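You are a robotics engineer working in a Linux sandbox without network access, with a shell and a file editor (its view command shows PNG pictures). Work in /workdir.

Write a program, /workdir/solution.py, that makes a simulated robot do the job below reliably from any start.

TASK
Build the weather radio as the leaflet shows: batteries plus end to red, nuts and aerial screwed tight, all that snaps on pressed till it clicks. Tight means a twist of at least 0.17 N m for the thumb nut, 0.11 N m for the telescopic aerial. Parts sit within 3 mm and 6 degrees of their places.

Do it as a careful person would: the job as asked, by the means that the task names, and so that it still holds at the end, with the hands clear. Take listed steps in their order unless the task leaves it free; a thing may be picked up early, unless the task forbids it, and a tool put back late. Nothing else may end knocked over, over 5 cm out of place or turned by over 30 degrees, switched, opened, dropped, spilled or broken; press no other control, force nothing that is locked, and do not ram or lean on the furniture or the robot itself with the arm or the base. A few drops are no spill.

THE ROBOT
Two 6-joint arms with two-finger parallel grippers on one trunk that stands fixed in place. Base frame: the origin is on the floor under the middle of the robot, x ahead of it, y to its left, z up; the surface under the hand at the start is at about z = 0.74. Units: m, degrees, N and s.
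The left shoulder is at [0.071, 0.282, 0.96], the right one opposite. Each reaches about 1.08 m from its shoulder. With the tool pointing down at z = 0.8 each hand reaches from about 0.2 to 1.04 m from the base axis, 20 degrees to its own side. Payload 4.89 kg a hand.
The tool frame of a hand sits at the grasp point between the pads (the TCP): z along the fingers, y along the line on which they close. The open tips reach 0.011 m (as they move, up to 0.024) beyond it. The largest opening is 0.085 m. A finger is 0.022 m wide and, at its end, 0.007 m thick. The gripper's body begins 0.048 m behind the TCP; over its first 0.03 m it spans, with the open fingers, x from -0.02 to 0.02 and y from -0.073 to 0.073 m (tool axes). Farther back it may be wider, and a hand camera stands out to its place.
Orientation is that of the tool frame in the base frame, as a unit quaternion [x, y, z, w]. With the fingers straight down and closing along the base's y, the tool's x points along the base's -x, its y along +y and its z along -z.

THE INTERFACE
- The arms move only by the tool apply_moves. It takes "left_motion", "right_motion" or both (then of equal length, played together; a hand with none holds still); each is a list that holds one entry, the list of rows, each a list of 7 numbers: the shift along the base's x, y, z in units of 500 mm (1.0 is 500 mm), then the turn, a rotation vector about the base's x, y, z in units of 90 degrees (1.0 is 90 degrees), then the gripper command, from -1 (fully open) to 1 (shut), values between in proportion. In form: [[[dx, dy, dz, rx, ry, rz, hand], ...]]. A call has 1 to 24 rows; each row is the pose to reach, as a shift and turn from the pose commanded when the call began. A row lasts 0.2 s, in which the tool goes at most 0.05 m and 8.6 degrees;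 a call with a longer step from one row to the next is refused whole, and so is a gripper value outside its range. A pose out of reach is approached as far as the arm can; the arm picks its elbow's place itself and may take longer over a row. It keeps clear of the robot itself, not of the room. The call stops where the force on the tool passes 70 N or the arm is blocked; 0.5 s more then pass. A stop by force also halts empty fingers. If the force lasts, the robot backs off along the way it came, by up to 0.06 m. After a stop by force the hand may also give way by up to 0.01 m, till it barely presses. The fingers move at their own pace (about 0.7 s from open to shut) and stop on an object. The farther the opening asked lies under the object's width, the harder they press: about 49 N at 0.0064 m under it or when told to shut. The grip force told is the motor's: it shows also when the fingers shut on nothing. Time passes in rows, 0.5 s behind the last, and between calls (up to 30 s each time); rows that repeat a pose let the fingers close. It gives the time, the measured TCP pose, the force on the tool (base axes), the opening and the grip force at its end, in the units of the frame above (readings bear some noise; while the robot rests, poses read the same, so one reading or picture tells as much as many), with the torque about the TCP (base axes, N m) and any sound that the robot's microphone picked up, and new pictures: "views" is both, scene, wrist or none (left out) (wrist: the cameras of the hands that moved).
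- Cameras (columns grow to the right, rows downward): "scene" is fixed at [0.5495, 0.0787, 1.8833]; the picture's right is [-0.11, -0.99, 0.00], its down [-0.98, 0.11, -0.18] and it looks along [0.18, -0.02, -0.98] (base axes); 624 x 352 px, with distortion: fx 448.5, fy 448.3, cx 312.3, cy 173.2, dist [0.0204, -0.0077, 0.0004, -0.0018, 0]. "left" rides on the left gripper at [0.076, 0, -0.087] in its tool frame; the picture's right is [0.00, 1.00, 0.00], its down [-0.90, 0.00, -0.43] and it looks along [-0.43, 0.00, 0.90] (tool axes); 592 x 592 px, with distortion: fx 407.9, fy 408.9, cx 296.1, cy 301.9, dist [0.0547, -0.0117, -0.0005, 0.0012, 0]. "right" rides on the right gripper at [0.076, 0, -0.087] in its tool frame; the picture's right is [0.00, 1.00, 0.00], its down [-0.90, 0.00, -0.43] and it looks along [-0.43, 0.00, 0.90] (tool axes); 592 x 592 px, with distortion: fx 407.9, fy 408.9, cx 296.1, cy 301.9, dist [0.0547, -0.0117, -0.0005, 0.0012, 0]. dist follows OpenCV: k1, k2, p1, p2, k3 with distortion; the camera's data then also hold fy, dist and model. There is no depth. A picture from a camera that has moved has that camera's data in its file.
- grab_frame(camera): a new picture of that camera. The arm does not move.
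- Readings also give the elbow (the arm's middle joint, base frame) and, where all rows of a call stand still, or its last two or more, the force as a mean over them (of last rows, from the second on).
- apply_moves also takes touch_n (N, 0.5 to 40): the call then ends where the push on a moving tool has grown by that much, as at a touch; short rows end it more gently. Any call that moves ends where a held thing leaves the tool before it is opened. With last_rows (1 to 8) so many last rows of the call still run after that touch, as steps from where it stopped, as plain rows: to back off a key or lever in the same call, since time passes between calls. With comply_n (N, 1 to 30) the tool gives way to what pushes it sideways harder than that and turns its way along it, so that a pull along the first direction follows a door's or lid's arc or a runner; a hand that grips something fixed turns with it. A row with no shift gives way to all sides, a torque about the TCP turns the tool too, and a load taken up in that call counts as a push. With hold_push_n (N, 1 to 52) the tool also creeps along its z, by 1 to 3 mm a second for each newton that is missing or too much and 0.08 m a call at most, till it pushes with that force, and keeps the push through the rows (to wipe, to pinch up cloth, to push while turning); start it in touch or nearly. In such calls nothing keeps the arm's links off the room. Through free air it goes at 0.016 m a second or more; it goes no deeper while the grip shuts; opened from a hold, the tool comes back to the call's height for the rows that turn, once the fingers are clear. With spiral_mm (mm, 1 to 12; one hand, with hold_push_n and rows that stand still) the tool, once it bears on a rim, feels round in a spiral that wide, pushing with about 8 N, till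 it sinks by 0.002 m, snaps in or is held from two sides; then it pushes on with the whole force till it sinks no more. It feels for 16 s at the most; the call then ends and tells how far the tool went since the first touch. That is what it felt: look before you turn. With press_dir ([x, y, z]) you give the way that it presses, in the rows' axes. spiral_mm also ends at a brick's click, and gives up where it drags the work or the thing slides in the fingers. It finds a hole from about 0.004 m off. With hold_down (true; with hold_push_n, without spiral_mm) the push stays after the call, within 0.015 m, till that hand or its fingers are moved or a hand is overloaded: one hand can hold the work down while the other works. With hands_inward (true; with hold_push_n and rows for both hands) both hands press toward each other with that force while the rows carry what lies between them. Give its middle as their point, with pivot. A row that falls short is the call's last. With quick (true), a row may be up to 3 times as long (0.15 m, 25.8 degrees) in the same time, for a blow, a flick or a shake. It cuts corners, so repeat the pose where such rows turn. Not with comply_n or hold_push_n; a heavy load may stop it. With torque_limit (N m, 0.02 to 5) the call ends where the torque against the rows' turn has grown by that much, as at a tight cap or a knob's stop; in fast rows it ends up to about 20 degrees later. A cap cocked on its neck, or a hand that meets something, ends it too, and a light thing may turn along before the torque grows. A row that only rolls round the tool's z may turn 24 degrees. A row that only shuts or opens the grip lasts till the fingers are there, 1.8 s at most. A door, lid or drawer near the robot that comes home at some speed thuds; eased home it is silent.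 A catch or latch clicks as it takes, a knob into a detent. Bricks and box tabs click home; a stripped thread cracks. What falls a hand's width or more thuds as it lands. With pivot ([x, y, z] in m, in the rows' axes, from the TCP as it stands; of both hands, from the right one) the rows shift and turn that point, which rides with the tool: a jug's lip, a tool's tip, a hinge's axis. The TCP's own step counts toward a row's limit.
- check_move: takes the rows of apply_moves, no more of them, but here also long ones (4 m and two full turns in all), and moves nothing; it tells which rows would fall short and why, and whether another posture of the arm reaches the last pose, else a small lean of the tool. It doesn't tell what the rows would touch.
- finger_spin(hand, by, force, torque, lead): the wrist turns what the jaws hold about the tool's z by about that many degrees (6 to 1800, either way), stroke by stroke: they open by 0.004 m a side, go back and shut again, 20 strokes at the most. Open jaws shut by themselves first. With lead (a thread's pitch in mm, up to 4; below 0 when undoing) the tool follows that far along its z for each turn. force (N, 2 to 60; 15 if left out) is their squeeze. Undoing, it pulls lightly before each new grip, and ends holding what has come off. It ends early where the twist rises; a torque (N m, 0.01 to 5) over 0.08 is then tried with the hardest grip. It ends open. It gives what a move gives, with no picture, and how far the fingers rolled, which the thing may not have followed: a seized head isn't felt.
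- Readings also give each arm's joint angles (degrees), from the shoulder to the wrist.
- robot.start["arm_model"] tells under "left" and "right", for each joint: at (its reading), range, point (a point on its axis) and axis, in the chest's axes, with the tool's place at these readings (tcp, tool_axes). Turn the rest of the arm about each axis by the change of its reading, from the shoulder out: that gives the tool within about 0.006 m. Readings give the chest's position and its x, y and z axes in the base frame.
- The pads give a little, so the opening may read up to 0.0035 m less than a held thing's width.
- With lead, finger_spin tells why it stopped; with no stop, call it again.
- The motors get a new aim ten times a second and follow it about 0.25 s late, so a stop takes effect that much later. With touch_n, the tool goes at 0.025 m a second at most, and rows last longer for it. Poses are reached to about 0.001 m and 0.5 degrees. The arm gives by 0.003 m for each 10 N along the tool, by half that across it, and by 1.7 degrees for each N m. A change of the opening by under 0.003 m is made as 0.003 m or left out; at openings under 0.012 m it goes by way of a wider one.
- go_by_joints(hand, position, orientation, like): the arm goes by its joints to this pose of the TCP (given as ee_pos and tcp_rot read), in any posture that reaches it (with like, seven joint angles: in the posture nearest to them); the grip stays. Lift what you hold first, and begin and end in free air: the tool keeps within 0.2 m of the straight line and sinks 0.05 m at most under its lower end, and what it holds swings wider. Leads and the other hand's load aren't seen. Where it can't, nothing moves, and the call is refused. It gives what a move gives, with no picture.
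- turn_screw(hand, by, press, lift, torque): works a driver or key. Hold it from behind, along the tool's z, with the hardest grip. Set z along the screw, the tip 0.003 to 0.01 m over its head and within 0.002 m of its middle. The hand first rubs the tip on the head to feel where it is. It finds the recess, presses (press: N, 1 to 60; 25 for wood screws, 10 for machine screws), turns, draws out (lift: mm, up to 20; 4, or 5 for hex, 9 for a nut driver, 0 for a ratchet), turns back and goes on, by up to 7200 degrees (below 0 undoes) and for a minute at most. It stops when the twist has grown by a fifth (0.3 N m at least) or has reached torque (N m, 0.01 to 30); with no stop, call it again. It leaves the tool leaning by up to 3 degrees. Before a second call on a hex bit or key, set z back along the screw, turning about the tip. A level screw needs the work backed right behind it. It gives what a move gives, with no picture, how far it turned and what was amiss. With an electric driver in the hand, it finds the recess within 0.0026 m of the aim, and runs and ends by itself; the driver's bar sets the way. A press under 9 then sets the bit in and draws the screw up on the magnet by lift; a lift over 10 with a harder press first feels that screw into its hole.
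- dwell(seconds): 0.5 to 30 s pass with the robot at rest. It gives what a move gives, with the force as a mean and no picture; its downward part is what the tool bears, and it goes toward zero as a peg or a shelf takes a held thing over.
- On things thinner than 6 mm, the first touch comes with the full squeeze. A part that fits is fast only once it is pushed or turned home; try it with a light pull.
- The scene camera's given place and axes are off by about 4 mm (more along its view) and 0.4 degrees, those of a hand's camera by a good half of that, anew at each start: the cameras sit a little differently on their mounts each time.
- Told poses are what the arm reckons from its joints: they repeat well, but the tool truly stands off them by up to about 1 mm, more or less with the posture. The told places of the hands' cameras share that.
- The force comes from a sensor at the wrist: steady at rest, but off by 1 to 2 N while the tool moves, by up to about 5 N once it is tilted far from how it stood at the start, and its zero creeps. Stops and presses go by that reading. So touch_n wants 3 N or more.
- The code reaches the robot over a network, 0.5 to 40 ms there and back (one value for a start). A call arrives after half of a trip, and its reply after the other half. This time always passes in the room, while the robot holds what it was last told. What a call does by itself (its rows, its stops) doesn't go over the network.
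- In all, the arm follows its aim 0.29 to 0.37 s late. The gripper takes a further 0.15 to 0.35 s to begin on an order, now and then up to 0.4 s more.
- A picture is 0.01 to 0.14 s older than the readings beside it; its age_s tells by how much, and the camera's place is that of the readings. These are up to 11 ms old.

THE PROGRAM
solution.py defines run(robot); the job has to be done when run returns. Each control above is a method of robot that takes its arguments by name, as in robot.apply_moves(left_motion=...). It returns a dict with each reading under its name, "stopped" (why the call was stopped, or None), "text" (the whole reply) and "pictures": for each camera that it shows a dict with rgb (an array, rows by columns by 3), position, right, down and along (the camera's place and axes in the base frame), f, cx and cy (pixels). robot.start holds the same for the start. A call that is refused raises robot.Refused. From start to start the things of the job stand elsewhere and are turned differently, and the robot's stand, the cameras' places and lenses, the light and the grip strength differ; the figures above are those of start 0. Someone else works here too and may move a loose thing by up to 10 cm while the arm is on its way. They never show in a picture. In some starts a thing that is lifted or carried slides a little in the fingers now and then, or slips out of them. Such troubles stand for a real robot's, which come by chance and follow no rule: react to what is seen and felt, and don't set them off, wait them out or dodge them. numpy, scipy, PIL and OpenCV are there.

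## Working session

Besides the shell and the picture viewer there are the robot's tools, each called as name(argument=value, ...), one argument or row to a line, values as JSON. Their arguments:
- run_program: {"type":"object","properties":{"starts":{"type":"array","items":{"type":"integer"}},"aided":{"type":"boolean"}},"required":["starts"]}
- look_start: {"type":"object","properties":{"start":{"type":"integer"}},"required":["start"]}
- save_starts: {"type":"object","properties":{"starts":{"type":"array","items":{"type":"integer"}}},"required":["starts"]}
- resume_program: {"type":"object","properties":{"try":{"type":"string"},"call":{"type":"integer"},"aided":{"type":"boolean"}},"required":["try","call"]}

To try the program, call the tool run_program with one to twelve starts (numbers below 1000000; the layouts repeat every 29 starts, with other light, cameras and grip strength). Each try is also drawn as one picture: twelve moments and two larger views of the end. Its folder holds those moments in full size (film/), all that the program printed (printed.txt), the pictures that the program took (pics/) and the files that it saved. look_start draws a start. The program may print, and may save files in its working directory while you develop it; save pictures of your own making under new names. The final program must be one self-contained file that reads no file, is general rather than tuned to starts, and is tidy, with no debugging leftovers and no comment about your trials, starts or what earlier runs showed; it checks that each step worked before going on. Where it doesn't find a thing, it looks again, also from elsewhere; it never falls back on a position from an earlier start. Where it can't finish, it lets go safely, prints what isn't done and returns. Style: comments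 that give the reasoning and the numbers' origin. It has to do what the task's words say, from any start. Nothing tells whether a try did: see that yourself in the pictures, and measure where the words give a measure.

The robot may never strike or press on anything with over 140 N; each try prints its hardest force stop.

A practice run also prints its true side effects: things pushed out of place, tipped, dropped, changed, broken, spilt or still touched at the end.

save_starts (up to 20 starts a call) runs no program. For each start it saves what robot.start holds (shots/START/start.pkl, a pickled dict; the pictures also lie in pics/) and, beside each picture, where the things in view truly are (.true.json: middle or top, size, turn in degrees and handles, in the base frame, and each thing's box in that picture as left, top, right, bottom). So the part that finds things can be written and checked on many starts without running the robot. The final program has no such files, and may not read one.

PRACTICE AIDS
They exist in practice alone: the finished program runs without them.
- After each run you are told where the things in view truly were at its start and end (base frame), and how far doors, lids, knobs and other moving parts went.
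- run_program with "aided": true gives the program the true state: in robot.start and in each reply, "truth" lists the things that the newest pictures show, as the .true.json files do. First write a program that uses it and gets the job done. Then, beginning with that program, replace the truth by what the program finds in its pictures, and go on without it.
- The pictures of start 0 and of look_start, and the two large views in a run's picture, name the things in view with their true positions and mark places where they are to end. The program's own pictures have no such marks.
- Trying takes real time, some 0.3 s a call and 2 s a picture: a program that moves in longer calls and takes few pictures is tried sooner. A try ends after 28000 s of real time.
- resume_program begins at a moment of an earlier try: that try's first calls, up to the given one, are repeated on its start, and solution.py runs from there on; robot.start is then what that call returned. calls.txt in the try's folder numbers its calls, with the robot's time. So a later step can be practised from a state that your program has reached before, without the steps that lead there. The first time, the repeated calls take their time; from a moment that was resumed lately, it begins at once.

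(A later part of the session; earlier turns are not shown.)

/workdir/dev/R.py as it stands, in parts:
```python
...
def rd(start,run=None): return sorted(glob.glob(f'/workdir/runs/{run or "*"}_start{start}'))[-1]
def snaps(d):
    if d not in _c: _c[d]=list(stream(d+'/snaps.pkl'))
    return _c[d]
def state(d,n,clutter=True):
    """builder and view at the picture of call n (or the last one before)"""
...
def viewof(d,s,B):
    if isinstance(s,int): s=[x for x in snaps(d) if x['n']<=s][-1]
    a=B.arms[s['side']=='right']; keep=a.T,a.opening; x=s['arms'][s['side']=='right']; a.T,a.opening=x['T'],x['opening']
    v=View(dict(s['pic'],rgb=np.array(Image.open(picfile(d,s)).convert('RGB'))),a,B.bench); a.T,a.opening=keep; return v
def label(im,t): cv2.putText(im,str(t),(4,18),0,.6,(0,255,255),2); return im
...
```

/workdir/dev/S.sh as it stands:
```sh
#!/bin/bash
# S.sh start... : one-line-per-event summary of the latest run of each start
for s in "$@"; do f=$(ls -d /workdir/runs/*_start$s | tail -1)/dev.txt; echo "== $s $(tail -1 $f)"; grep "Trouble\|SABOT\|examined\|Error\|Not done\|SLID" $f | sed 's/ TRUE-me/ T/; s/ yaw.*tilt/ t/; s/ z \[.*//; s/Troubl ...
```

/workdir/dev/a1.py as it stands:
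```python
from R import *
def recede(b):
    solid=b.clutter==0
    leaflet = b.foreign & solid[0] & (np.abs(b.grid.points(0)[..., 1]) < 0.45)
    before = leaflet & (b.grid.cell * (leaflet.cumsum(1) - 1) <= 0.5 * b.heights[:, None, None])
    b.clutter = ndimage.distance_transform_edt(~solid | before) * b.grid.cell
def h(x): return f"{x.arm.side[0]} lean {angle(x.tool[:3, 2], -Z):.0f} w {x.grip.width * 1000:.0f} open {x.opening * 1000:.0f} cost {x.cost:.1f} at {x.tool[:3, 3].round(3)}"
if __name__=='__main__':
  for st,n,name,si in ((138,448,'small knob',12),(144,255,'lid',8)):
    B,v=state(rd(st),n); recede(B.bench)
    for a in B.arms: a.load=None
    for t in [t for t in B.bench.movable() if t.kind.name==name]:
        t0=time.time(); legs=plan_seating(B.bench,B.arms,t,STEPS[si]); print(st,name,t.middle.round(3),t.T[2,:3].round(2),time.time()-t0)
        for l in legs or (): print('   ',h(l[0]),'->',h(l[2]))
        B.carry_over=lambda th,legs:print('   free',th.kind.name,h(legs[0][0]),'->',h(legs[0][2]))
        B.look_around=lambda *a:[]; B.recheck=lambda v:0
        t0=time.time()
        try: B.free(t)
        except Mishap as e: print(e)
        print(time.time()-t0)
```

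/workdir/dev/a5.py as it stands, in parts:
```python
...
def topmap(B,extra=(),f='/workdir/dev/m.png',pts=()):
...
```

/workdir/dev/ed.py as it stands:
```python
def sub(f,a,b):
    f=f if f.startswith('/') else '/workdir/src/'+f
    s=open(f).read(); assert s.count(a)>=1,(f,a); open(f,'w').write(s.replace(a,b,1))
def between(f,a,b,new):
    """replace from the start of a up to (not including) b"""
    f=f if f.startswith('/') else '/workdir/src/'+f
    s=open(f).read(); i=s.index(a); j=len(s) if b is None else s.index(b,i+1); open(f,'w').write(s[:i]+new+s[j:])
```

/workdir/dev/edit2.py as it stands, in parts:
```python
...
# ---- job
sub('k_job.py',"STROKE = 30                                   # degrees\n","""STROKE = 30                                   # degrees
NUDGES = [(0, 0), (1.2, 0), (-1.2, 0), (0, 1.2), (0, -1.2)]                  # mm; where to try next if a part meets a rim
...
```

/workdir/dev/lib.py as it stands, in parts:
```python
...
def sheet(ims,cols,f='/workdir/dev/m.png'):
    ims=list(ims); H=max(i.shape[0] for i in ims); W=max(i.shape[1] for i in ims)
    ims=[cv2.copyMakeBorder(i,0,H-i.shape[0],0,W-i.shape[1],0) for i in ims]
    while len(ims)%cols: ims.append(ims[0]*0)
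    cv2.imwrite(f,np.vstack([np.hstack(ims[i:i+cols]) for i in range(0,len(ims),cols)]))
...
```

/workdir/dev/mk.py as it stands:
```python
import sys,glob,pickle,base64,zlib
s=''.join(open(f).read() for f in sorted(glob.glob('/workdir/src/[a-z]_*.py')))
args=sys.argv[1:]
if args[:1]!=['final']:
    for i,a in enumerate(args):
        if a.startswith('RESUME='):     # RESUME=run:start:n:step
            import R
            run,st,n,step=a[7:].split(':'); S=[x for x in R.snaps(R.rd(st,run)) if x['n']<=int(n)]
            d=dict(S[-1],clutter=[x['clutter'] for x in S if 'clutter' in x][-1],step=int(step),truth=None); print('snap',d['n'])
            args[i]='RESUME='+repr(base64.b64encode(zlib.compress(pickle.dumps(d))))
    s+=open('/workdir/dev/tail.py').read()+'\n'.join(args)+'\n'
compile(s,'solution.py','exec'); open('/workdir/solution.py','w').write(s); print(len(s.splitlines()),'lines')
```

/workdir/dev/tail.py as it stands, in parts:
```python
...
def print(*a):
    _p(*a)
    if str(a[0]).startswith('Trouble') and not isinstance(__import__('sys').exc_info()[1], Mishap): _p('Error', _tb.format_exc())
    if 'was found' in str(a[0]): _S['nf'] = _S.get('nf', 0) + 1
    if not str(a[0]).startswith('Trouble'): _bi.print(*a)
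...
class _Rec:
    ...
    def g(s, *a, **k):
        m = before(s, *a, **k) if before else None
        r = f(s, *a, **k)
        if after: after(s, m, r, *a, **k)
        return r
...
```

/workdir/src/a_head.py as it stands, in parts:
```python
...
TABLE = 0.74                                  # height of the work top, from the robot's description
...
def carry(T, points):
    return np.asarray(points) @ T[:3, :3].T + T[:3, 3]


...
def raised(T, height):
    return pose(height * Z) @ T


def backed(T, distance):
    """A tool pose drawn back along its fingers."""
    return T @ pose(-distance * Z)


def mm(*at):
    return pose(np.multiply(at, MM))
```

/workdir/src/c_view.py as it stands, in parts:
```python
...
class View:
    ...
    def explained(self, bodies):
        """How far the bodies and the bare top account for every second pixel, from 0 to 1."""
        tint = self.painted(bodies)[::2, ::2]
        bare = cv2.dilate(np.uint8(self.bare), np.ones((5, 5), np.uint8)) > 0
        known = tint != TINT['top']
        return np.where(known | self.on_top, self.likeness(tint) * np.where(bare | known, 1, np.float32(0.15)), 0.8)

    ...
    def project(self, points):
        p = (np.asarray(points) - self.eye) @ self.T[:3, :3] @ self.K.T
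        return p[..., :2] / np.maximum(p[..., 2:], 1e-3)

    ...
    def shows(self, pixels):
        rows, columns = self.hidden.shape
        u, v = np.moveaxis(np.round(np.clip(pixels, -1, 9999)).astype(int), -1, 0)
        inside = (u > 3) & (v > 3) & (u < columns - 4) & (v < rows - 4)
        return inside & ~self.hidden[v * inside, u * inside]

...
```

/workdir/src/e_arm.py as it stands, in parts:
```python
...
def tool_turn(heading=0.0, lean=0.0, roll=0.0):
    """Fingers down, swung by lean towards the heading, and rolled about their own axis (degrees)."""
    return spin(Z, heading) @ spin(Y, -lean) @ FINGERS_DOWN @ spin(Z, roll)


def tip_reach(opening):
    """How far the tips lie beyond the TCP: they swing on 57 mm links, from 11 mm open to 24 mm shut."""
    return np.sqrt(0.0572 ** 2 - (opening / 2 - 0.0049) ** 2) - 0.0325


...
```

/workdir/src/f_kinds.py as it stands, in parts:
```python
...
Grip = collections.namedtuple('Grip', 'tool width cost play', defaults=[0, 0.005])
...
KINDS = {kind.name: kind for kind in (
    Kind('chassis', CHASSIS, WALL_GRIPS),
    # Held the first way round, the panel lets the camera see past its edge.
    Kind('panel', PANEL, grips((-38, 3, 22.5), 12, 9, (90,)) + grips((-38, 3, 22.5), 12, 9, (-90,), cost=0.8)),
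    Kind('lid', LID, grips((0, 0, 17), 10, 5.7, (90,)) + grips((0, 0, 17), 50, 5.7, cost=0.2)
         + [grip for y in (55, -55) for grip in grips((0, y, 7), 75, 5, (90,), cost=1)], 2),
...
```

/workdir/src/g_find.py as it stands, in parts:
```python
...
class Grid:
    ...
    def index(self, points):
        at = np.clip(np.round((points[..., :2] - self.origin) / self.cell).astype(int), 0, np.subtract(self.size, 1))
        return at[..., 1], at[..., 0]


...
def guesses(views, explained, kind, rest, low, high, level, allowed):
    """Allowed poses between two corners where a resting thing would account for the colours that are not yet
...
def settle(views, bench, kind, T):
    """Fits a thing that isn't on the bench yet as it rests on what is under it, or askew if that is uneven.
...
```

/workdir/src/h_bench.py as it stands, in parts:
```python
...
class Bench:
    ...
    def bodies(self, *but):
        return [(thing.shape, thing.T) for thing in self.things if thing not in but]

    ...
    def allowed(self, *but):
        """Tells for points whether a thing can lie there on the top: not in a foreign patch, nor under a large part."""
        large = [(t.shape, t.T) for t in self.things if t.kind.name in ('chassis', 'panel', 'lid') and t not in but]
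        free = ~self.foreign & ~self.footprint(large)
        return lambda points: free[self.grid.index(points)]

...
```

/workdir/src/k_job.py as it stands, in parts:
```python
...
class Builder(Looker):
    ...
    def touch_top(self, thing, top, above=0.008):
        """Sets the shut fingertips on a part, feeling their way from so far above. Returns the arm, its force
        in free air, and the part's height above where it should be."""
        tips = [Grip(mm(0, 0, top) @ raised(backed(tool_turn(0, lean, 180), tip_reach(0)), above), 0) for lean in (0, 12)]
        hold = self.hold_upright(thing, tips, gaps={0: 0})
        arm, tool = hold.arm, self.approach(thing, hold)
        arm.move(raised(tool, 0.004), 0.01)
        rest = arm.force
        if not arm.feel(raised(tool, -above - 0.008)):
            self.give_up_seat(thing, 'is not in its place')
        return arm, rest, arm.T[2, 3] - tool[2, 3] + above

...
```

```bash
cd /workdir/dev; cat > e.py <<'E'
from ed import *
sub('k_job.py',"""        tips = [Grip(mm(0, 0, top) @ raised(backed(tool_turn(0, lean, 180), tip_reach(0)), above), 0) for lean in (0, 12)]
""","""        tips = [Grip(mm(0, 0, top) @ raised(backed(tool_turn(0, lean, 180), tip_reach(0)), above), 0, cost)
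                for lean, cost in ((0, 0), (12, 1))]      # leaning tips reach farther, but bear on one corner
""")
E
python e.py; python mk.py
```

```text
2128 lines
```

run_program(
  starts=[224,227,228,229,230,231,232,233,234,235,236,237],
  aided=true,
)

```text
start 224: the program ran to its end; ended at 1416 s after 564 calls; force stops 0; side effects: none; picture: runs/039_start224/film.png
truly, at the start (base frame, m): radio chassis middle [0.802, -0.001, 0.769], turned -89.0 degrees; loudspeaker middle [0.806, -0.408, 0.756], turned 104.0 degrees; dynamo middle [0.646, 0.051, 0.766], turned 66.0 degrees; tuner board middle [0.668, 0.399, 0.76], turned -1.0 degrees; radio panel middle [0.92, 0.311, 0.754], turned -91.0 degrees; ferrite rod middle [0.661, -0.399, 0.748], turned -9.0 degrees; radio battery middle [0.944, -0.072, 0.753], turned -70.0 degrees; radio battery middle [0.99, -0.186, 0.753], turned 96.0 degrees; radio battery middle [0.755, -0.232, 0.753], turned -142.0 degrees; battery lid middle [1.0, -0.32, 0.752], turned -121.0 degrees; thumb nut middle [0.955, 0.019, 0.748], turned -150.0 degrees; thumb nut middle [0.724, -0.354, 0.748], turned -155.0 degrees; telescopic aerial middle [0.631, -0.306, 0.815], turned -105.0 degrees; small knob middle [1.009, 0.063, 0.749], turned 74.0 degrees; small knob middle [0.729, 0.301, 0.749], turned -78.0 degrees; tuning knob middle [0.76, 0.191, 0.749], turned -23.0 degrees
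truly, at the end (base frame, m): radio chassis middle [0.801, 0.001, 0.769], turned -88.0 degrees; radio panel middle [0.8, 0.04, 0.796], turned -88.0 degrees; battery lid middle [0.804, -0.101, 0.789], turned -88.0 degrees; thumb nut middle [0.79, -0.045, 0.794], turned -165.0 degrees; thumb nut middle [0.787, 0.122, 0.794], turned -105.0 degrees; telescopic aerial middle [0.86, 0.124, 0.853], turned -112.0 degrees; small knob middle [0.754, 0.051, 0.796], turned 60.0 degrees; small knob middle [0.753, 0.094, 0.796], turned -45.0 degrees; tuning knob middle [0.756, 0.001, 0.796], turned -47.0 degrees; winding crank middle [0.839, -0.029, 0.802], turned -89.0 degrees; lamp dome middle [0.745, -0.046, 0.799], turned 110.0 degrees; parts rest middle [0.646, -0.249, 0.75], turned -105.0 degrees; check valve middle [0.68, -0.675, 0.751], turned -90.0 degrees; pump knob middle [0.76, -0.58, 0.754], turned -90.0 degrees
The radio is built.

start 227: the program ran to its end; ended at 1797 s after 722 calls; force stops 0; side effects: none; picture: runs/039_start227/film.png
truly, at the start (base frame, m): radio chassis middle [0.815, -0.005, 0.769], turned -90.0 degrees; loudspeaker middle [0.73, -0.424, 0.756], turned -35.0 degrees; dynamo middle [0.816, -0.454, 0.766], turned 59.0 degrees; tuner board middle [0.737, 0.222, 0.76], turned -96.0 degrees; radio panel middle [0.885, 0.297, 0.754], turned -82.0 degrees; ferrite rod middle [0.708, -0.096, 0.748], turned -78.0 degrees; radio battery middle [0.94, 0.04, 0.753], turned -95.0 degrees; radio battery middle [0.848, -0.279, 0.758], turned 1.0 degrees; radio battery middle [0.777, -0.213, 0.753], turned 80.0 degrees; battery lid middle [1.043, -0.316, 0.752], turned 3.0 degrees; thumb nut middle [0.675, 0.253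, 0.748], turned 26.0 degrees; thumb nut middle [0.652, -0.431, 0.748], turned -111.0 degrees; telescopic aerial middle [0.667, -0.346, 0.815], turned -103.0 degrees; small knob middle [0.674, 0.141, 0.749], turned -90.0 degrees; small knob middle [0.979, -0.146, 0.749], turned 105.0 degrees; tuning knob middle [0.656, 0.034, 0.749], turned -126.0 degrees
truly, at the end (base frame, m): radio chassis middle [0.816, -0.004, 0.769], turned -90.0 degrees; radio panel middle [0.816, 0.034, 0.796], turned -90.0 degrees; battery lid middle [0.815, -0.106, 0.789], turned -91.0 degrees; thumb nut middle [0.803, -0.049, 0.794], turned -23.0 degrees; thumb nut middle [0.806, 0.118, 0.794], turned -49.0 degrees; telescopic aerial middle [0.879, 0.117, 0.853], turned 140.0 degrees; small knob middle [0.771, 0.09, 0.796], turned -44.0 degrees; small knob middle [0.771, 0.047, 0.796], turned 25.0 degrees; tuning knob middle [0.77, -0.003, 0.796], turned 172.0 degrees; winding crank middle [0.853, -0.036, 0.802], turned -90.0 degrees; lamp dome middle [0.758, -0.049, 0.799], turned 147.0 degrees; parts rest middle [0.68, -0.289, 0.75], turned -103.0 degrees; check valve middle [0.68, -0.675, 0.751], turned -90.0 degrees; pump knob middle [0.76, -0.58, 0.754], turned -90.0 degrees
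The radio is built.

start 228: the program ran to its end; ended at 1552 s after 655 calls; force stops 0; side effects: none; picture: runs/039_start228/film.png
truly, at the start (base frame, m): radio chassis middle [0.825, 0.094, 0.769], turned 3.0 degrees; loudspeaker middle [0.907, -0.299, 0.756], turned -51.0 degrees; dynamo middle [0.615, 0.053, 0.766], turned -57.0 degrees; tuner board middle [0.724, 0.474, 0.76], turned -15.0 degrees; radio panel middle [0.92, 0.354, 0.754], turned 96.0 degrees; ferrite rod middle [0.689, -0.182, 0.748], turned -91.0 degrees; radio battery middle [0.73, -0.049, 0.753], turned 56.0 degrees; radio battery middle [0.814, -0.286, 0.753], turned 8.0 degrees; radio battery middle [1.031, -0.195, 0.753], turned 162.0 degrees; battery lid middle [0.945, -0.165, 0.752], turned 0.0 degrees; thumb nut middle [0.921, -0.048, 0.748], turned 79.0 degrees; thumb nut middle [0.705, -0.041, 0.748], turned 135.0 degrees; telescopic aerial middle [0.63, -0.263, 0.815], turned -91.0 degrees; small knob middle [0.773, 0.214, 0.749], turned -46.0 degrees; small knob middle [0.626, 0.282, 0.749], turned 159.0 degrees; tuning knob middle [0.641, 0.159, 0.749], turned 103.0 degrees
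truly, at the end (base frame, m): radio chassis middle [0.779, 0.094, 0.769], turned 5.0 degrees; dynamo middle [0.796, 0.131, 0.772], turned 5.0 degrees; tuner board middle [0.734, 0.044, 0.778], turned 4.0 degrees; radio panel middle [0.739, 0.091, 0.796], turned 5.0 degrees; battery lid middle [0.88, 0.103, 0.789], turned -175.0 degrees; thumb nut middle [0.921, -0.048, 0.748], turned 79.0 degrees; thumb nut middle [0.658, 0.073, 0.794], turned 171.0 degrees; telescopic aerial middle [0.63, -0.263, 0.815], turned -91.0 degrees; small knob middle [0.773, 0.214, 0.749], turned -46.0 degrees; small knob middle [0.626, 0.282, 0.749], turned 159.0 degrees; tuning knob middle [0.778, 0.285, 0.749], turned 118.0 degrees; winding crank middle [0.697, 0.252, 0.749], turned -83.0 degrees; alert lamp middle [0.704, -0.105, 0.747], turned 85.0 degrees; lamp dome middle [0.731, 0.358, 0.753], turned 175.0 degrees; check valve middle [0.68, -0.575, 0.751], turned -90.0 degrees; pump knob middle [0.76, -0.48, 0.754], turned -90.0 degrees
Not done: thumb nut, thumb nut, tuning knob, small knob, small knob, crank, bulb, cap, aerial

start 229: the program ran to its end; ended at 1892 s after 781 calls; force stops 0; side effects: none; picture: runs/039_start229/film.png
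truly, at the start (base frame, m): radio chassis middle [0.81, -0.005, 0.769], turned -88.0 degrees; loudspeaker middle [0.73, -0.2, 0.756], turned -160.0 degrees; dynamo middle [0.802, -0.455, 0.766], turned 154.0 degrees; tuner board middle [0.708, 0.353, 0.76], turned -94.0 degrees; radio panel middle [0.869, 0.326, 0.754], turned -100.0 degrees; ferrite rod middle [0.756, -0.318, 0.748], turned 10.0 degrees; radio battery middle [0.941, 0.011, 0.753], turned -94.0 degrees; radio battery middle [0.811, -0.227, 0.758], turned 99.0 degrees; radio battery middle [0.937, -0.064, 0.753], turned -6.0 degrees; battery lid middle [0.952, -0.256, 0.752], turned -178.0 degrees; thumb nut middle [0.667, -0.02, 0.748], turned 72.0 degrees; thumb nut middle [0.999, -0.068, 0.748], turned 96.0 degrees; telescopic aerial middle [0.632, -0.285, 0.815], turned -95.0 degrees; small knob middle [0.933, 0.124, 0.749], turned -153.0 degrees; small knob middle [0.683, 0.048, 0.749], turned -54.0 degrees; tuning knob middle [0.687, 0.124, 0.749], turned 156.0 degrees
truly, at the end (base frame, m): radio chassis middle [0.81, -0.004, 0.769], turned -89.0 degrees; radio panel middle [0.809, 0.034, 0.796], turned -88.0 degrees; battery lid middle [0.813, -0.106, 0.789], turned -88.0 degrees; thumb nut middle [0.796, 0.117, 0.794], turned 32.0 degrees; thumb nut middle [0.798, -0.05, 0.794], turned 66.0 degrees; telescopic aerial middle [0.869, 0.119, 0.853], turned -91.0 degrees; small knob middle [0.763, 0.046, 0.796], turned 114.0 degrees; small knob middle [0.761, 0.089, 0.796], turned -6.0 degrees; tuning knob middle [0.765, -0.004, 0.796], turned 101.0 degrees; winding crank middle [0.847, -0.035, 0.802], turned -88.0 degrees; lamp dome middle [0.754, -0.051, 0.799], turned -162.0 degrees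; parts rest middle [0.638, -0.227, 0.75], turned -95.0 degrees; check valve middle [0.68, -0.675, 0.751], turned -90.0 degrees; pump knob middle [0.76, -0.58, 0.754], turned -90.0 degrees
The radio is built.

start 230: the program ran to its end; ended at 1613 s after 640 calls; force stops 0; side effects: none; picture: runs/039_start230/film.png
truly, at the start (base frame, m): radio chassis middle [0.849, 0.078, 0.769], turned -179.0 degrees; loudspeaker middle [0.637, -0.006, 0.756], turned -32.0 degrees; dynamo middle [0.848, -0.415, 0.766], turned -88.0 degrees; tuner board middle [0.683, 0.242, 0.76], turned -97.0 degrees; radio panel middle [0.878, 0.315, 0.754], turned -93.0 degrees; ferrite rod middle [0.914, -0.288, 0.748], turned 66.0 degrees; radio battery middle [0.704, -0.215, 0.753], turned -97.0 degrees; radio battery middle [0.981, -0.163, 0.753], turned -84.0 degrees; radio battery middle [0.792, -0.139, 0.754], turned 105.0 degrees; battery lid middle [1.018, -0.297, 0.752], turned 25.0 degrees; thumb nut middle [0.776, -0.36, 0.748], turned -86.0 degrees; thumb nut middle [0.678, -0.147, 0.748], turned 60.0 degrees; telescopic aerial middle [0.631, -0.338, 0.815], turned -86.0 degrees; small knob middle [0.705, -0.046, 0.749], turned -55.0 degrees; small knob middle [0.62, 0.228, 0.749], turned 159.0 degrees; tuning knob middle [0.835, -0.055, 0.749], turned 69.0 degrees
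truly, at the end (base frame, m): radio chassis middle [0.765, 0.079, 0.769], turned 130.0 degrees; radio panel middle [0.789, 0.05, 0.796], turned 130.0 degrees; battery lid middle [0.7, 0.157, 0.789], turned 130.0 degrees; thumb nut middle [0.746, 0.122, 0.794], turned -44.0 degrees; thumb nut middle [0.851, -0.007, 0.794], turned 26.0 degrees; telescopic aerial middle [0.795, -0.054, 0.853], turned -131.0 degrees; small knob middle [0.834, 0.069, 0.796], turned -76.0 degrees; small knob middle [0.861, 0.036, 0.796], turned 94.0 degrees; tuning knob middle [0.802, 0.107, 0.796], turned 95.0 degrees; winding crank middle [0.718, 0.08, 0.802], turned 132.0 degrees; lamp dome middle [0.779, 0.151, 0.799], turned 32.0 degrees; parts rest middle [0.627, -0.28, 0.75], turned -86.0 degrees; check valve middle [0.68, -0.675, 0.751], turned -90.0 degrees; pump knob middle [0.76, -0.58, 0.754], turned -90.0 degrees
The radio is built.

start 231: the program ran to its end; ended at 1573 s after 630 calls; force stops 0; side effects: none; picture: runs/039_start231/film.png
truly, at the start (base frame, m): radio chassis middle [0.855, 0.051, 0.769], turned -95.0 degrees; loudspeaker middle [1.031, -0.095, 0.756], turned -18.0 degrees; dynamo middle [0.716, -0.1, 0.766], turned 23.0 degrees; tuner board middle [0.851, 0.434, 0.76], turned -9.0 degrees; radio panel middle [0.929, 0.3, 0.754], turned 1.0 degrees; ferrite rod middle [0.665, -0.329, 0.748], turned 4.0 degrees; radio battery middle [0.87, -0.349, 0.753], turned -49.0 degrees; radio battery middle [0.742, -0.348, 0.753], turned -60.0 degrees; radio battery middle [0.812, -0.146, 0.753], turned 93.0 degrees; battery lid middle [1.085, -0.265, 0.752], turned 4.0 degrees; thumb nut middle [1.061, 0.111, 0.748], turned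 139.0 degrees; thumb nut middle [0.697, 0.026, 0.748], turned 156.0 degrees; telescopic aerial middle [0.698, -0.278, 0.815], turned -90.0 degrees; small knob middle [0.691, 0.213, 0.749], turned -158.0 degrees; small knob middle [0.769, 0.31, 0.749], turned 138.0 degrees; tuning knob middle [0.641, -0.007, 0.749], turned -131.0 degrees
truly, at the end (base frame, m): radio chassis middle [0.826, 0.051, 0.769], turned -88.0 degrees; radio panel middle [0.824, 0.09, 0.796], turned -88.0 degrees; battery lid middle [0.829, -0.051, 0.789], turned 92.0 degrees; thumb nut middle [0.815, 0.005, 0.794], turned 170.0 degrees; thumb nut middle [0.811, 0.172, 0.794], turned 174.0 degrees; telescopic aerial middle [0.884, 0.175, 0.853], turned -128.0 degrees; small knob middle [0.779, 0.101, 0.796], turned 160.0 degrees; small knob middle [0.778, 0.144, 0.796], turned 170.0 degrees; tuning knob middle [0.78, 0.051, 0.796], turned -175.0 degrees; winding crank middle [0.863, 0.021, 0.802], turned -88.0 degrees; lamp dome middle [0.769, 0.004, 0.799], turned -28.0 degrees; check valve middle [0.73, -0.625, 0.751], turned -90.0 degrees
The radio is built.

start 232: the program ran to its end; ended at 1645 s after 652 calls; force stops 0; side effects: none; picture: runs/039_start232/film.png
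truly, at the start (base frame, m): radio chassis middle [0.815, 0.045, 0.769], turned -90.0 degrees; loudspeaker middle [0.684, 0.011, 0.756], turned -25.0 degrees; dynamo middle [0.741, -0.285, 0.766], turned 19.0 degrees; tuner board middle [0.684, 0.426, 0.76], turned 171.0 degrees; radio panel middle [0.875, 0.357, 0.754], turned 72.0 degrees; ferrite rod middle [0.714, -0.365, 0.748], turned 44.0 degrees; radio battery middle [0.953, 0.077, 0.753], turned -106.0 degrees; radio battery middle [0.677, 0.078, 0.753], turned 178.0 degrees; radio battery middle [0.884, -0.364, 0.753], turned 33.0 degrees; battery lid middle [0.945, -0.215, 0.752], turned 0.0 degrees; thumb nut middle [0.616, -0.004, 0.748], turned -154.0 degrees; thumb nut middle [0.734, -0.2, 0.748], turned 36.0 degrees; telescopic aerial middle [0.664, -0.248, 0.815], turned -80.0 degrees; small knob middle [0.954, -0.028, 0.749], turned -105.0 degrees; small knob middle [0.95, 0.171, 0.749], turned -15.0 degrees; tuning knob middle [0.612, 0.112, 0.749], turned 38.0 degrees
truly, at the end (base frame, m): radio chassis middle [0.815, 0.044, 0.769], turned -90.0 degrees; radio panel middle [0.815, 0.082, 0.796], turned -90.0 degrees; battery lid middle [0.815, -0.057, 0.789], turned -90.0 degrees; thumb nut middle [0.802, -0.001, 0.794], turned 36.0 degrees; telescopic aerial middle [0.664, -0.248, 0.815], turned -80.0 degrees; small knob middle [0.769, 0.096, 0.796], turned -15.0 degrees; tuning knob middle [0.768, 0.046, 0.796], turned -23.0 degrees; winding crank middle [0.851, 0.013, 0.802], turned -89.0 degrees; alert lamp middle [0.647, -0.299, 0.747], turned 150.0 degrees; lamp dome middle [0.725, 0.232, 0.753], turned -76.0 degrees; check valve middle [0.68, -0.625, 0.751], turned -90.0 degrees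; pump knob middle [0.76, -0.53, 0.754], turned -90.0 degrees
Not done: bulb, cap, aerial

start 233: the program ran to its end; ended at 1654 s after 677 calls; force stops 0; side effects: none; picture: runs/039_start233/film.png
truly, at the start (base frame, m): radio chassis middle [0.908, 0.037, 0.769], turned 92.0 degrees; loudspeaker middle [0.726, -0.133, 0.756], turned -87.0 degrees; dynamo middle [0.65, -0.354, 0.766], turned -14.0 degrees; tuner board middle [0.745, 0.282, 0.76], turned -91.0 degrees; radio panel middle [0.903, 0.398, 0.754], turned -10.0 degrees; ferrite rod middle [0.719, 0.108, 0.748], turned 38.0 degrees; radio battery middle [0.779, 0.037, 0.753], turned 88.0 degrees; radio battery middle [0.646, 0.015, 0.753], turned 91.0 degrees; radio battery middle [0.844, -0.393, 0.753], turned 132.0 degrees; battery lid middle [1.027, -0.305, 0.752], turned 143.0 degrees; thumb nut middle [0.677, 0.323, 0.748], turned -12.0 degrees; thumb nut middle [0.787, 0.094, 0.748], turned 153.0 degrees; telescopic aerial middle [0.64, -0.27, 0.815], turned -88.0 degrees; small knob middle [0.649, 0.122, 0.749], turned 55.0 degrees; small knob middle [0.691, 0.189, 0.749], turned 53.0 degrees; tuning knob middle [0.708, -0.009, 0.749], turned 60.0 degrees
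truly, at the end (base frame, m): radio chassis middle [0.836, 0.096, 0.769], turned 70.0 degrees; radio panel middle [0.823, 0.06, 0.796], turned 70.0 degrees; battery lid middle [0.87, 0.191, 0.789], turned -110.0 degrees; thumb nut middle [0.805, -0.023, 0.794], turned -18.0 degrees; thumb nut middle [0.863, 0.134, 0.794], turned 161.0 degrees; telescopic aerial middle [0.736, 0.002, 0.853], turned -114.0 degrees; small knob middle [0.847, -0.009, 0.796], turned 80.0 degrees; small knob middle [0.862, 0.031, 0.796], turned 3.0 degrees; tuning knob middle [0.879, 0.078, 0.796], turned 131.0 degrees; winding crank middle [0.813, 0.137, 0.802], turned 71.0 degrees; lamp dome middle [0.906, 0.119, 0.799], turned 94.0 degrees; check valve middle [0.68, -0.625, 0.751], turned -90.0 degrees; parts rest middle [0.638, -0.212, 0.75], turned -88.0 degrees; pump knob middle [0.76, -0.53, 0.754], turned -90.0 degrees
The radio is built.

start 234: the program ran to its end; ended at 1674 s after 707 calls; force stops 0; side effects: none; picture: runs/039_start234/film.png
truly, at the start (base frame, m): radio chassis middle [0.875, 0.049, 0.769], turned -90.0 degrees; loudspeaker middle [0.792, -0.138, 0.756], turned -173.0 degrees; dynamo middle [0.787, -0.228, 0.766], turned 142.0 degrees; tuner board middle [0.814, 0.326, 0.76], turned -90.0 degrees; radio panel middle [0.948, 0.341, 0.754], turned 89.0 degrees; ferrite rod middle [0.783, -0.324, 0.748], turned 155.0 degrees; radio battery middle [0.924, -0.339, 0.753], turned -19.0 degrees; radio battery middle [0.7, -0.34, 0.753], turned -115.0 degrees; radio battery middle [0.999, -0.047, 0.753], turned 59.0 degrees; battery lid middle [1.091, -0.283, 0.752], turned 42.0 degrees; thumb nut middle [0.694, 0.268,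 0.748], turned -40.0 degrees; thumb nut middle [1.0, 0.058, 0.748], turned -140.0 degrees; telescopic aerial middle [0.708, -0.252, 0.815], turned -92.0 degrees; small knob middle [0.657, 0.171, 0.749], turned -150.0 degrees; small knob middle [0.768, 0.23, 0.749], turned -169.0 degrees; tuning knob middle [0.736, 0.009, 0.749], turned 31.0 degrees
truly, at the end (base frame, m): radio chassis middle [0.821, 0.049, 0.769], turned -86.0 degrees; radio panel middle [0.818, 0.087, 0.796], turned -86.0 degrees; battery lid middle [0.828, -0.052, 0.789], turned 94.0 degrees; thumb nut middle [0.801, 0.17, 0.794], turned -50.0 degrees; thumb nut middle [0.811, 0.003, 0.794], turned -101.0 degrees; telescopic aerial middle [0.874, 0.175, 0.853], turned -112.0 degrees; small knob middle [0.769, 0.14, 0.796], turned -101.0 degrees; small knob middle [0.772, 0.097, 0.796], turned -150.0 degrees; tuning knob middle [0.775, 0.047, 0.796], turned -21.0 degrees; winding crank middle [0.859, 0.021, 0.802], turned -85.0 degrees; lamp dome middle [0.766, 0.0, 0.799], turned -83.0 degrees; check valve middle [0.73, -0.625, 0.751], turned -90.0 degrees
The radio is built.

start 235: the program ran to its end; ended at 1675 s after 668 calls; force stops 0; side effects: none; picture: runs/039_start235/film.png
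truly, at the start (base frame, m): radio chassis middle [0.788, 0.007, 0.769], turned -83.0 degrees; loudspeaker middle [0.942, -0.42, 0.756], turned -158.0 degrees; dynamo middle [0.728, -0.364, 0.766], turned 24.0 degrees; tuner board middle [0.741, 0.301, 0.76], turned -88.0 degrees; radio panel middle [0.912, 0.35, 0.754], turned -6.0 degrees; ferrite rod middle [0.619, -0.176, 0.748], turned -147.0 degrees; radio battery middle [0.947, -0.076, 0.753], turned -16.0 degrees; radio battery middle [0.737, -0.272, 0.753], turned 38.0 degrees; radio battery middle [0.843, -0.395, 0.753], turned -47.0 degrees; battery lid middle [0.962, -0.229, 0.752], turned 11.0 degrees; thumb nut middle [0.643, 0.056, 0.748], turned -33.0 degrees; thumb nut middle [0.634, -0.099, 0.748], turned 29.0 degrees; telescopic aerial middle [0.626, -0.329, 0.815], turned -92.0 degrees; small knob middle [0.653, 0.304, 0.749], turned -176.0 degrees; small knob middle [0.771, -0.192, 0.749], turned 22.0 degrees; tuning knob middle [0.621, -0.013, 0.749], turned -124.0 degrees
truly, at the end (base frame, m): radio chassis middle [0.786, 0.006, 0.769], turned -83.0 degrees; radio panel middle [0.781, 0.044, 0.796], turned -83.0 degrees; battery lid middle [0.798, -0.095, 0.789], turned 97.0 degrees; thumb nut middle [0.76, 0.126, 0.794], turned -40.0 degrees; thumb nut middle [0.778, -0.04, 0.794], turned 22.0 degrees; telescopic aerial middle [0.833, 0.135, 0.853], turned 131.0 degrees; small knob middle [0.729, 0.095, 0.796], turned -169.0 degrees; small knob middle [0.734, 0.052, 0.796], turned 16.0 degrees; tuning knob middle [0.739, 0.002, 0.796], turned -88.0 degrees; winding crank middle [0.826, -0.021, 0.802], turned -83.0 degrees; lamp dome middle [0.733, -0.046, 0.799], turned -109.0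 degrees; parts rest middle [0.627, -0.271, 0.75], turned -92.0 degrees; check valve middle [0.68, -0.675, 0.751], turned -90.0 degrees
The radio is built.

start 236: the program ran to its end; ended at 1587 s after 635 calls; force stops 0; side effects: none; picture: runs/039_start236/film.png
truly, at the start (base frame, m): radio chassis middle [0.808, -0.12, 0.769], turned -80.0 degrees; loudspeaker middle [0.779, -0.353, 0.756], turned -90.0 degrees; dynamo middle [0.786, -0.514, 0.766], turned 145.0 degrees; tuner board middle [0.789, 0.139, 0.76], turned -93.0 degrees; radio panel middle [0.957, 0.251, 0.754], turned -165.0 degrees; ferrite rod middle [0.705, -0.495, 0.748], turned -137.0 degrees; radio battery middle [0.983, -0.241, 0.753], turned 122.0 degrees; radio battery middle [0.923, -0.537, 0.753], turned 64.0 degrees; radio battery middle [0.858, -0.413, 0.758], turned -173.0 degrees; battery lid middle [1.071, -0.439, 0.752], turned 65.0 degrees; thumb nut middle [0.672, -0.014, 0.748], turned 112.0 degrees; thumb nut middle [0.996, -0.305, 0.748], turned 147.0 degrees; telescopic aerial middle [0.698, -0.422, 0.815], turned -89.0 degrees; small knob middle [0.783, 0.238, 0.749], turned -174.0 degrees; small knob middle [0.687, 0.253, 0.749], turned 57.0 degrees; tuning knob middle [0.659, -0.113, 0.749], turned -154.0 degrees
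truly, at the end (base frame, m): radio chassis middle [0.79, -0.119, 0.769], turned -82.0 degrees; radio panel middle [0.784, -0.081, 0.796], turned -82.0 degrees; battery lid middle [0.805, -0.219, 0.789], turned 98.0 degrees; thumb nut middle [0.761, 0.0, 0.794], turned 104.0 degrees; thumb nut middle [0.783, -0.165, 0.794], turned 106.0 degrees; telescopic aerial middle [0.833, 0.011, 0.853], turned -179.0 degrees; small knob middle [0.737, -0.075, 0.796], turned 150.0 degrees; small knob middle [0.73, -0.032, 0.796], turned 96.0 degrees; tuning knob middle [0.744, -0.124, 0.796], turned -102.0 degrees; winding crank middle [0.83, -0.144, 0.802], turned -81.0 degrees; lamp dome middle [0.739, -0.172, 0.799], turned -175.0 degrees; parts rest middle [0.696, -0.364, 0.75], turned -89.0 degrees
The radio is built.

start 237: the program ran to its end; ended at 1681 s after 682 calls; force stops 0; side effects: none; picture: runs/039_start237/film.png
truly, at the start (base frame, m): radio chassis middle [0.79, -0.024, 0.769], turned -92.0 degrees; loudspeaker middle [0.706, -0.24, 0.756], turned 90.0 degrees; dynamo middle [0.96, -0.111, 0.766], turned 149.0 degrees; tuner board middle [0.703, 0.284, 0.76], turned -5.0 degrees; radio panel middle [0.918, 0.309, 0.754], turned -110.0 degrees; ferrite rod middle [0.627, -0.084, 0.748], turned 84.0 degrees; radio battery middle [0.754, -0.365, 0.753], turned -60.0 degrees; radio battery middle [1.045, -0.292, 0.753], turned -69.0 degrees; radio battery middle [0.869, -0.253, 0.758], turned 101.0 degrees; battery lid middle [0.949, -0.247, 0.752], turned 6.0 degrees; thumb nut middle [0.66, -0.077, 0.748], turned 67.0 degrees; thumb nut middle [0.728, -0.302, 0.748], turned -162.0 degrees; telescopic aerial middle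 [0.637, -0.371, 0.815], turned -85.0 degrees; small knob middle [0.643, 0.141, 0.749], turned -174.0 degrees; small knob middle [0.763, -0.255, 0.749], turned 111.0 degrees; tuning knob middle [0.668, 0.057, 0.749], turned 179.0 degrees
truly, at the end (base frame, m): radio chassis middle [0.789, -0.022, 0.769], turned -92.0 degrees; radio panel middle [0.79, 0.017, 0.796], turned -92.0 degrees; battery lid middle [0.785, -0.124, 0.789], turned 88.0 degrees; thumb nut middle [0.783, 0.1, 0.794], turned 76.0 degrees; thumb nut middle [0.775, -0.067, 0.794], turned -162.0 degrees; telescopic aerial middle [0.856, 0.097, 0.853], turned 136.0 degrees; small knob middle [0.748, 0.075, 0.796], turned -132.0 degrees; small knob middle [0.746, 0.032, 0.796], turned 64.0 degrees; tuning knob middle [0.743, -0.018, 0.796], turned 98.0 degrees; winding crank middle [0.825, -0.054, 0.802], turned -92.0 degrees; lamp dome middle [0.729, -0.064, 0.799], turned -132.0 degrees; parts rest middle [0.632, -0.313, 0.75], turned -85.0 degrees; check valve middle [0.68, -0.675, 0.751], turned -90.0 degrees; pump knob middle [0.76, -0.58, 0.754], turned -90.0 degrees
The radio is built.
```

```bash
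cd /workdir/dev; ./S.sh 224 227 228 229 230 231 232 233 234 235 236 237 | grep -v "examined chassis" | awk '{k=$0; sub(/^\[[0-9]*\] /,"",k); if(/^==/)delete s; if(!(k in s))print; s[k]}' | cut -c1-110
```

```text
== 224 [564] END cpu 72
[121] ! battery is not where it was.
[133] examined battery 0.70 [0.726 -0.315 0.753] up [-1.0 0 0] T [1.0 0 0] t 3
== 227 [722] END cpu 89
[46] SLID [-0.1 -0.4 3.2][0.3 0.7 -0.1] T [0 0 1.0] t 0
[143] ! battery is not where it was.
[155] examined battery 0.71 [0.739 -0.177 0.753] up [-1.0 0 0] T [0 -1.0 0] t 169
[248] ! lid slipped out of the fingers.
[260] examined lid 0.93 [1.039 -0.318 0.752] up [0 0 1.0] T [0 0 0] t 0
[290] ! thumb nut slipped out of the fingers.
[302] examined thumb nut 0.65 [0.663 0.237 0.752] up [-1.0 0 0] T [0 -1.0 0] t 86
[394] ! thumb nut does not go into its place.
[410] SLID [1.9 -0.1 -1.4][0 -1.4 0] T [1.0 -2.0 -1.0] t 86
[608] ! fingers met something on their way to the bulb.
== 228 [655] END cpu 98
[196] SLID [-0.4 0.5 0.2][0.1 0.8 0.3] T [-3.0 0 1.0] t 31
[209] SLID [-8.1 0.6 -4.0][0 -8.0 -0.2] T [-8.0 -1.0 -5.0] t 28
[211] Trouble: something lies where the battery was to be put.
[215] SLID [-4.2 0 4.5][0 -10.6 -0.1] T [-7.0 -1.0 5.0] t 28
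[306] ! battery slipped out of the fingers.
[319] examined battery 0.74 [1.032 -0.194 0.753] up [-1.0 0 0] T [1.0 -1.0 0] t 11
[379] SLID [0 -0.5 -0.1][0.5 0.3 -0.1] T [1.0 1.0 0] t 1
[425] ! lid does not click.
[427] ! lid is not where it was.
[445] SLID [-0.9 -0.8 -0.2][1.7 0.9 -0.3] T [1.0 0 0] t 2
[479] ! lid slipped out of the fingers.
[490] examined lid 0.78 [0.878 0.103 0.79] up [0.03 0 1.0] T [2.0 0 0] t 0
[533] ! thumb nut is tight before it is down.
[655] Not done: thumb nut, thumb nut, tuning knob, small knob, small knob, crank, bulb, cap, aerial
== 229 [781] END cpu 98
[40] examined battery 0.62 [0.811 -0.226 0.757] up [-1.0 0 0] T [0 -1.0 1.0] t 11
[44] ! dynamo is not where it was.
[56] examined dynamo 0.75 [0.757 -0.421 0.767] up [0 0 1.0] T [0 1.0 -1.0] t 0
[84] ! loudspeaker slipped out of the fingers.
[96] examined loudspeaker 0.60 [0.732 -0.205 0.756] up [0 0 1.0] T [0 0 0] t 0
[108] SLID [-0.3 -1.0 -0.4][1.0 -3.5 -0.2] T [-1.0 0 -1.0] t 2
[132] SLID [0.6 -0.8 -0.1][0.7 -0.3 0.6] T [0 0 0] t 0
[198] SLID [0.2 0.5 -1.5][-0.1 -1.2 -0.2] T [0 0 -1.0] t 3
[230] SLID [-0.7 0.3 -0.2][0.1 0 0.1] T [0 1.0 0] t 15
[466] ! small knob slipped out of the fingers.
[476] examined small knob 0.59 [0.935 0.084 0.751] up [-1.0 0 0] T [0 2.0 0] t 90
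[545] ! small knob does not go into its place.
[628] SLID [-0.7 0.7 0.4][0.6 -1.7 -0.2] 
== 230 [640] END cpu 86
[93] ! radio is not where it was.
[206] SLID [-0.9 0 -1.7][0 -5.6 0] T [1.0 -1.0 -1.0] t 14
[273] SLID [-0.8 0.2 -0.3][0.2 0.2 0] T [1.0 0 0] t 0
== 231 [630] END cpu 70
[202] SLID [0.8 -0.5 -0.6][0 -1.4 0.2] T [0 1.0 -1.0] t 0
== 232 [652] END cpu 111
[40] examined aerial 0.60 [0.665 -0.249 0.817] up [-0.01 0.01 1.0] T [-1.0 1.0 -2.0] t 0
[156] SLID [-1.5 -0.2 0.5][0 -4.1 -0.1] T [0 3.0 4.0] t 25
[167] SLID [-3.7 -0.1 2.1][0 -12.8 0.2] T [-6.0 1.0 6.0] t 25
[171] ! battery does not go into its place.
[565] examined bulb 0.22 [0.848 -0.27 0.767] up [-0.04 -0.5 0.86] 
[601] examined bulb 0.38 [1.028 -0.699 0.747] up [-1.0 0 0] 
[607] Trouble: no hand can bring the bulb to its place.
[652] Not done: bulb, cap, aerial
== 233 [677] END cpu 91
[37] ! thumb nut is not where it was.
[49] examined thumb nut 0.80 [0.795 0.124 0.748] up [0 0 1.0] T [-1.0 -1.0 0] t 0
[273] ! battery is not where it was.
== 234 [707] END cpu 80
[184] SLID [-0.3 -0.3 -1.0][0 0.4 -0.1] T [-1.0 0 -1.0] t 1
[229] SLID [-0.1 -0.2 -1.4][0 -1.5 -0.1] T [0 0 -1.0] t 1
[249] SLID [-3.5 0.1 -0.1][0 -11.6 0.1] T [-1.0 4.0 5.0] t 27
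[259] SLID [-4.8 0.4 1.0][0 -13.5 0.2] T [-6.0 0 6.0] t 28
[263] ! battery does not go into its place.
[480] SLID [-0.4 -0.6 -0.5][0 0.4 0] T [0 -1.0 0] t 1
== 235 [668] END cpu 92
[60] ! loudspeaker is not where it was.
[72] examined loudspeaker 0.47 [0.897 -0.482 0.756] up [0 0 1.0] T [1.0 -1.0 0] t 0
[190] SLID [0.1 -0.1 -1.7][0 -0.9 0] T [0 1.0 -2.0] t 0
[234] ! battery does not click.
== 236 [635] END cpu 76
[89] ! loudspeaker slipped out of the fingers.
[99] examined loudspeaker 0.55 [0.821 -0.35 0.761] up [-0.88 0 0.47] T [0 1.0 -1.0] t 62
[111] SLID [-1.5 0.6 2.3][-0.1 -1.3 0.1] T [-1.0 -1.0 0] t 1
[225] ! battery is not where it was.
[237] examined battery 0.72 [1.065 -0.276 0.753] up [-1.0 0 0] T [1.0 0 0] t 41
== 237 [682] END cpu 88
[87] ! tuner board slipped out of the fingers.
[97] examined tuner board 0.75 [0.695 0.28 0.76] up [0 0 1.0] T [0 0 0] t 0
[146] ! ferrite rod slipped out of the fingers.
[156] examined ferrite rod 0.65 [0.649 -0.145 0.748] up [-1.0 0 0] T [0 -1.0 0] t 121
[562] ! bulb does not go into its place.
```

```bash
cd /workdir/dev; grep "bulb" /workdir/runs/039_start232/dev.txt | head -8 | cut -c1-120; grep -h "find bulb" /workdir/runs/039_*/dev.txt | awk '$1+0<50 && length($1)<5{printf "%s ",$4}'; cat > b5.py <<'E'
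from R import *
d=rd(232); N=[s['n'] for s in snaps(d)]; B,_=state(d,600); P=np.array([0.647,-0.299,0.747]); ims=[]
for n in N:
    if n<34 or 555<n<600:
        v=viewof(d,n,B); p=v.project(P)
        if v.shows(p):
            u,w=np.int32(p); im=cv2.getRectSubPix(np.uint8(v.rgb[...,::-1]),(90,90),(float(u),float(w))); ims.append(label(cv2.resize(im,None,fx=3,fy=3),n))
sheet(ims,6)
E
OPENBLAS_NUM_THREADS=1 python b5.py
```

```text
[40]   find bulb 0.14 [0.781 -0.272 0.747][-1.0 -0.0 0.0]
[520] STEP 15 bulb cpu 66 t 1271
[520] SEARCH bulb
[525]   find bulb 0.13 [0.588 -0.235 0.747][-1.0 -0.0 0.0]
[529]   find bulb 0.12 [0.687 -0.21 0.757][0.11 -0.04 0.99]
[534]   find bulb 0.09 [0.591 0.315 0.747][-1.0 0.0 0.0]
[538]   find bulb 0.08 [0.79 0.571 0.747][-1.0 0.0 0.0]
[542]   find bulb 0.13 [0.783 0.177 0.747][-1.0 -0.0 -0.0]
0.48 0.51 0.59 0.54 0.59 0.57 0.14 0.59 0.46 0.54 0.49 0.44 
```

View /workdir/dev/m.png

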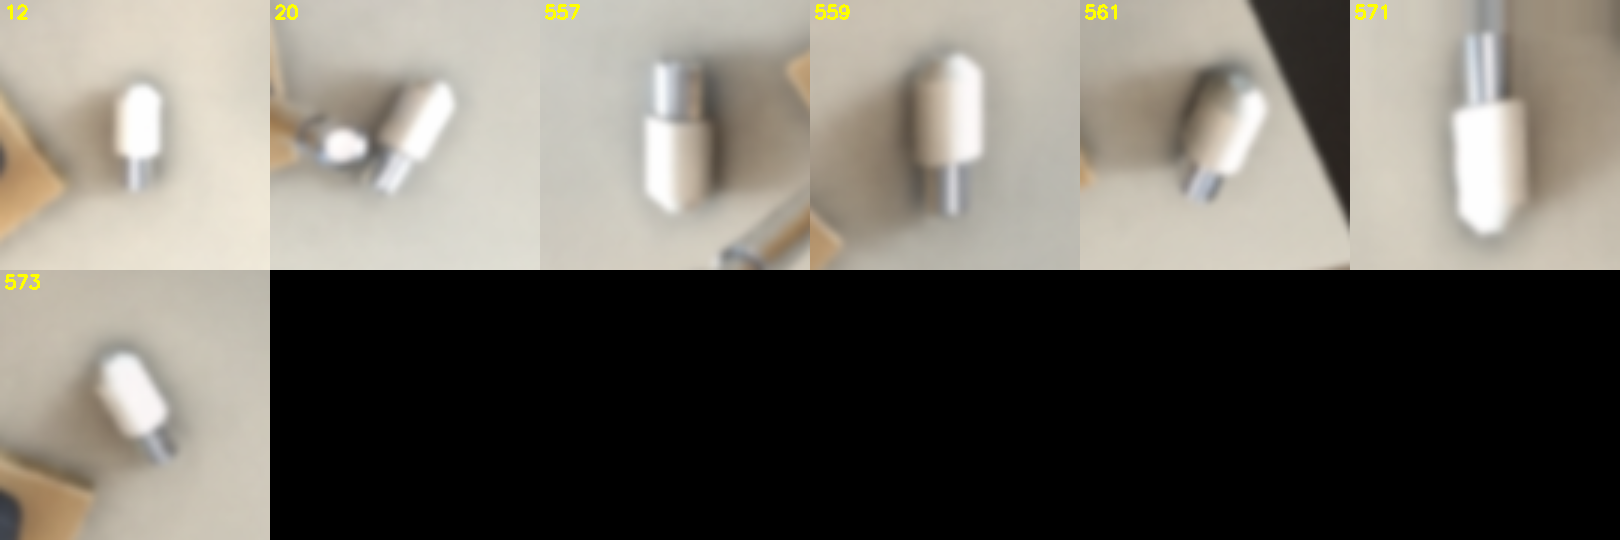

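```bash
cd /workdir/dev; grep "bulb" /workdir/runs/039_start232/dev.txt | sed -n 9,24p | cut -c1-70; cat > b5.py <<'E'
from a5 import *
d=rd(232); N=[s['n'] for s in snaps(d)]; B,_=state(d,557); b=B.bench; P=np.array([0.647,-0.299,0.747]); k=KINDS['bulb']
print(b.allowed()(P), b.low, b.high, b.foreign[b.grid.index(P)])
for ns in ([n for n in N if n<21],[557,559],[571,573]):
    V=[viewof(d,n,B) for n in ns]; ex=[v.explained(b.bodies()) for v in V]
    G=guesses(V,ex,k,k.rests[0],P-0.05,P+0.05,TABLE,lambda p:1)
    for m,T in sorted(G,key=lambda g:-g[0])[:2]: print(ns[0],round(m,2),carry(T,k.shape.middle).round(3),round(settle(V,b,k,T)[1],2))
topmap(B,pts=[P])
E
OPENBLAS_NUM_THREADS=1 python b5.py
```

```text
[546]   find bulb 0.10 [0.815 0.177 0.75][-1.0 0.0 -0.0]
[550]   find bulb 0.17 [0.836 -0.153 0.755][-1.0 0.0 -0.0]
[554]   find bulb 0.24 [0.8 -0.141 0.759][-0.42 -0.21 0.88]
[559]   find bulb 0.31 [0.855 -0.273 0.759][0.0 -0.41 0.91]
[565]   examined bulb 0.22 [0.848 -0.27 0.767] up [-0.04 -0.5 0.86] 
[569]   find bulb 0.12 [0.835 -0.268 0.749][-1.0 -0.0 -0.02]
[573]   find bulb 0.18 [0.591 -0.265 0.747][-1.0 -0.0 -0.0]
[577]   find bulb 0.18 [0.842 -0.25 0.751][-1.0 0.0 -0.0]
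[585]   find bulb 0.00 
[591]   find bulb 0.30 [1.028 -0.71 0.747][-1.0 0.0 -0.0]
[601]   examined bulb 0.38 [1.028 -0.699 0.747] up [-1.0 0.0 -0.0] 
[601] FREE bulb
[607]   refit bulb 2 share 0.41 [-0.2 -8.5 0.0][-0.0 -0.0 168.9] 
[607] Trouble: no hand can bring the bulb to its place.
[607] STEP 15 bulb cpu 91 t 1499
[607] FREE bulb
True [ 0.584 -0.7  ] [1.2   0.508] False
3 0.72 [ 0.697 -0.341  0.747] 0.19
3 0.72 [ 0.697 -0.345  0.747] 0.18
557 0.65 [ 0.697 -0.349  0.747] 0.0
557 0.65 [ 0.697 -0.349  0.747] 0.0
571 0.48 [ 0.673 -0.277  0.747] 0.22
571 0.46 [ 0.697 -0.269  0.747] 0.1
```

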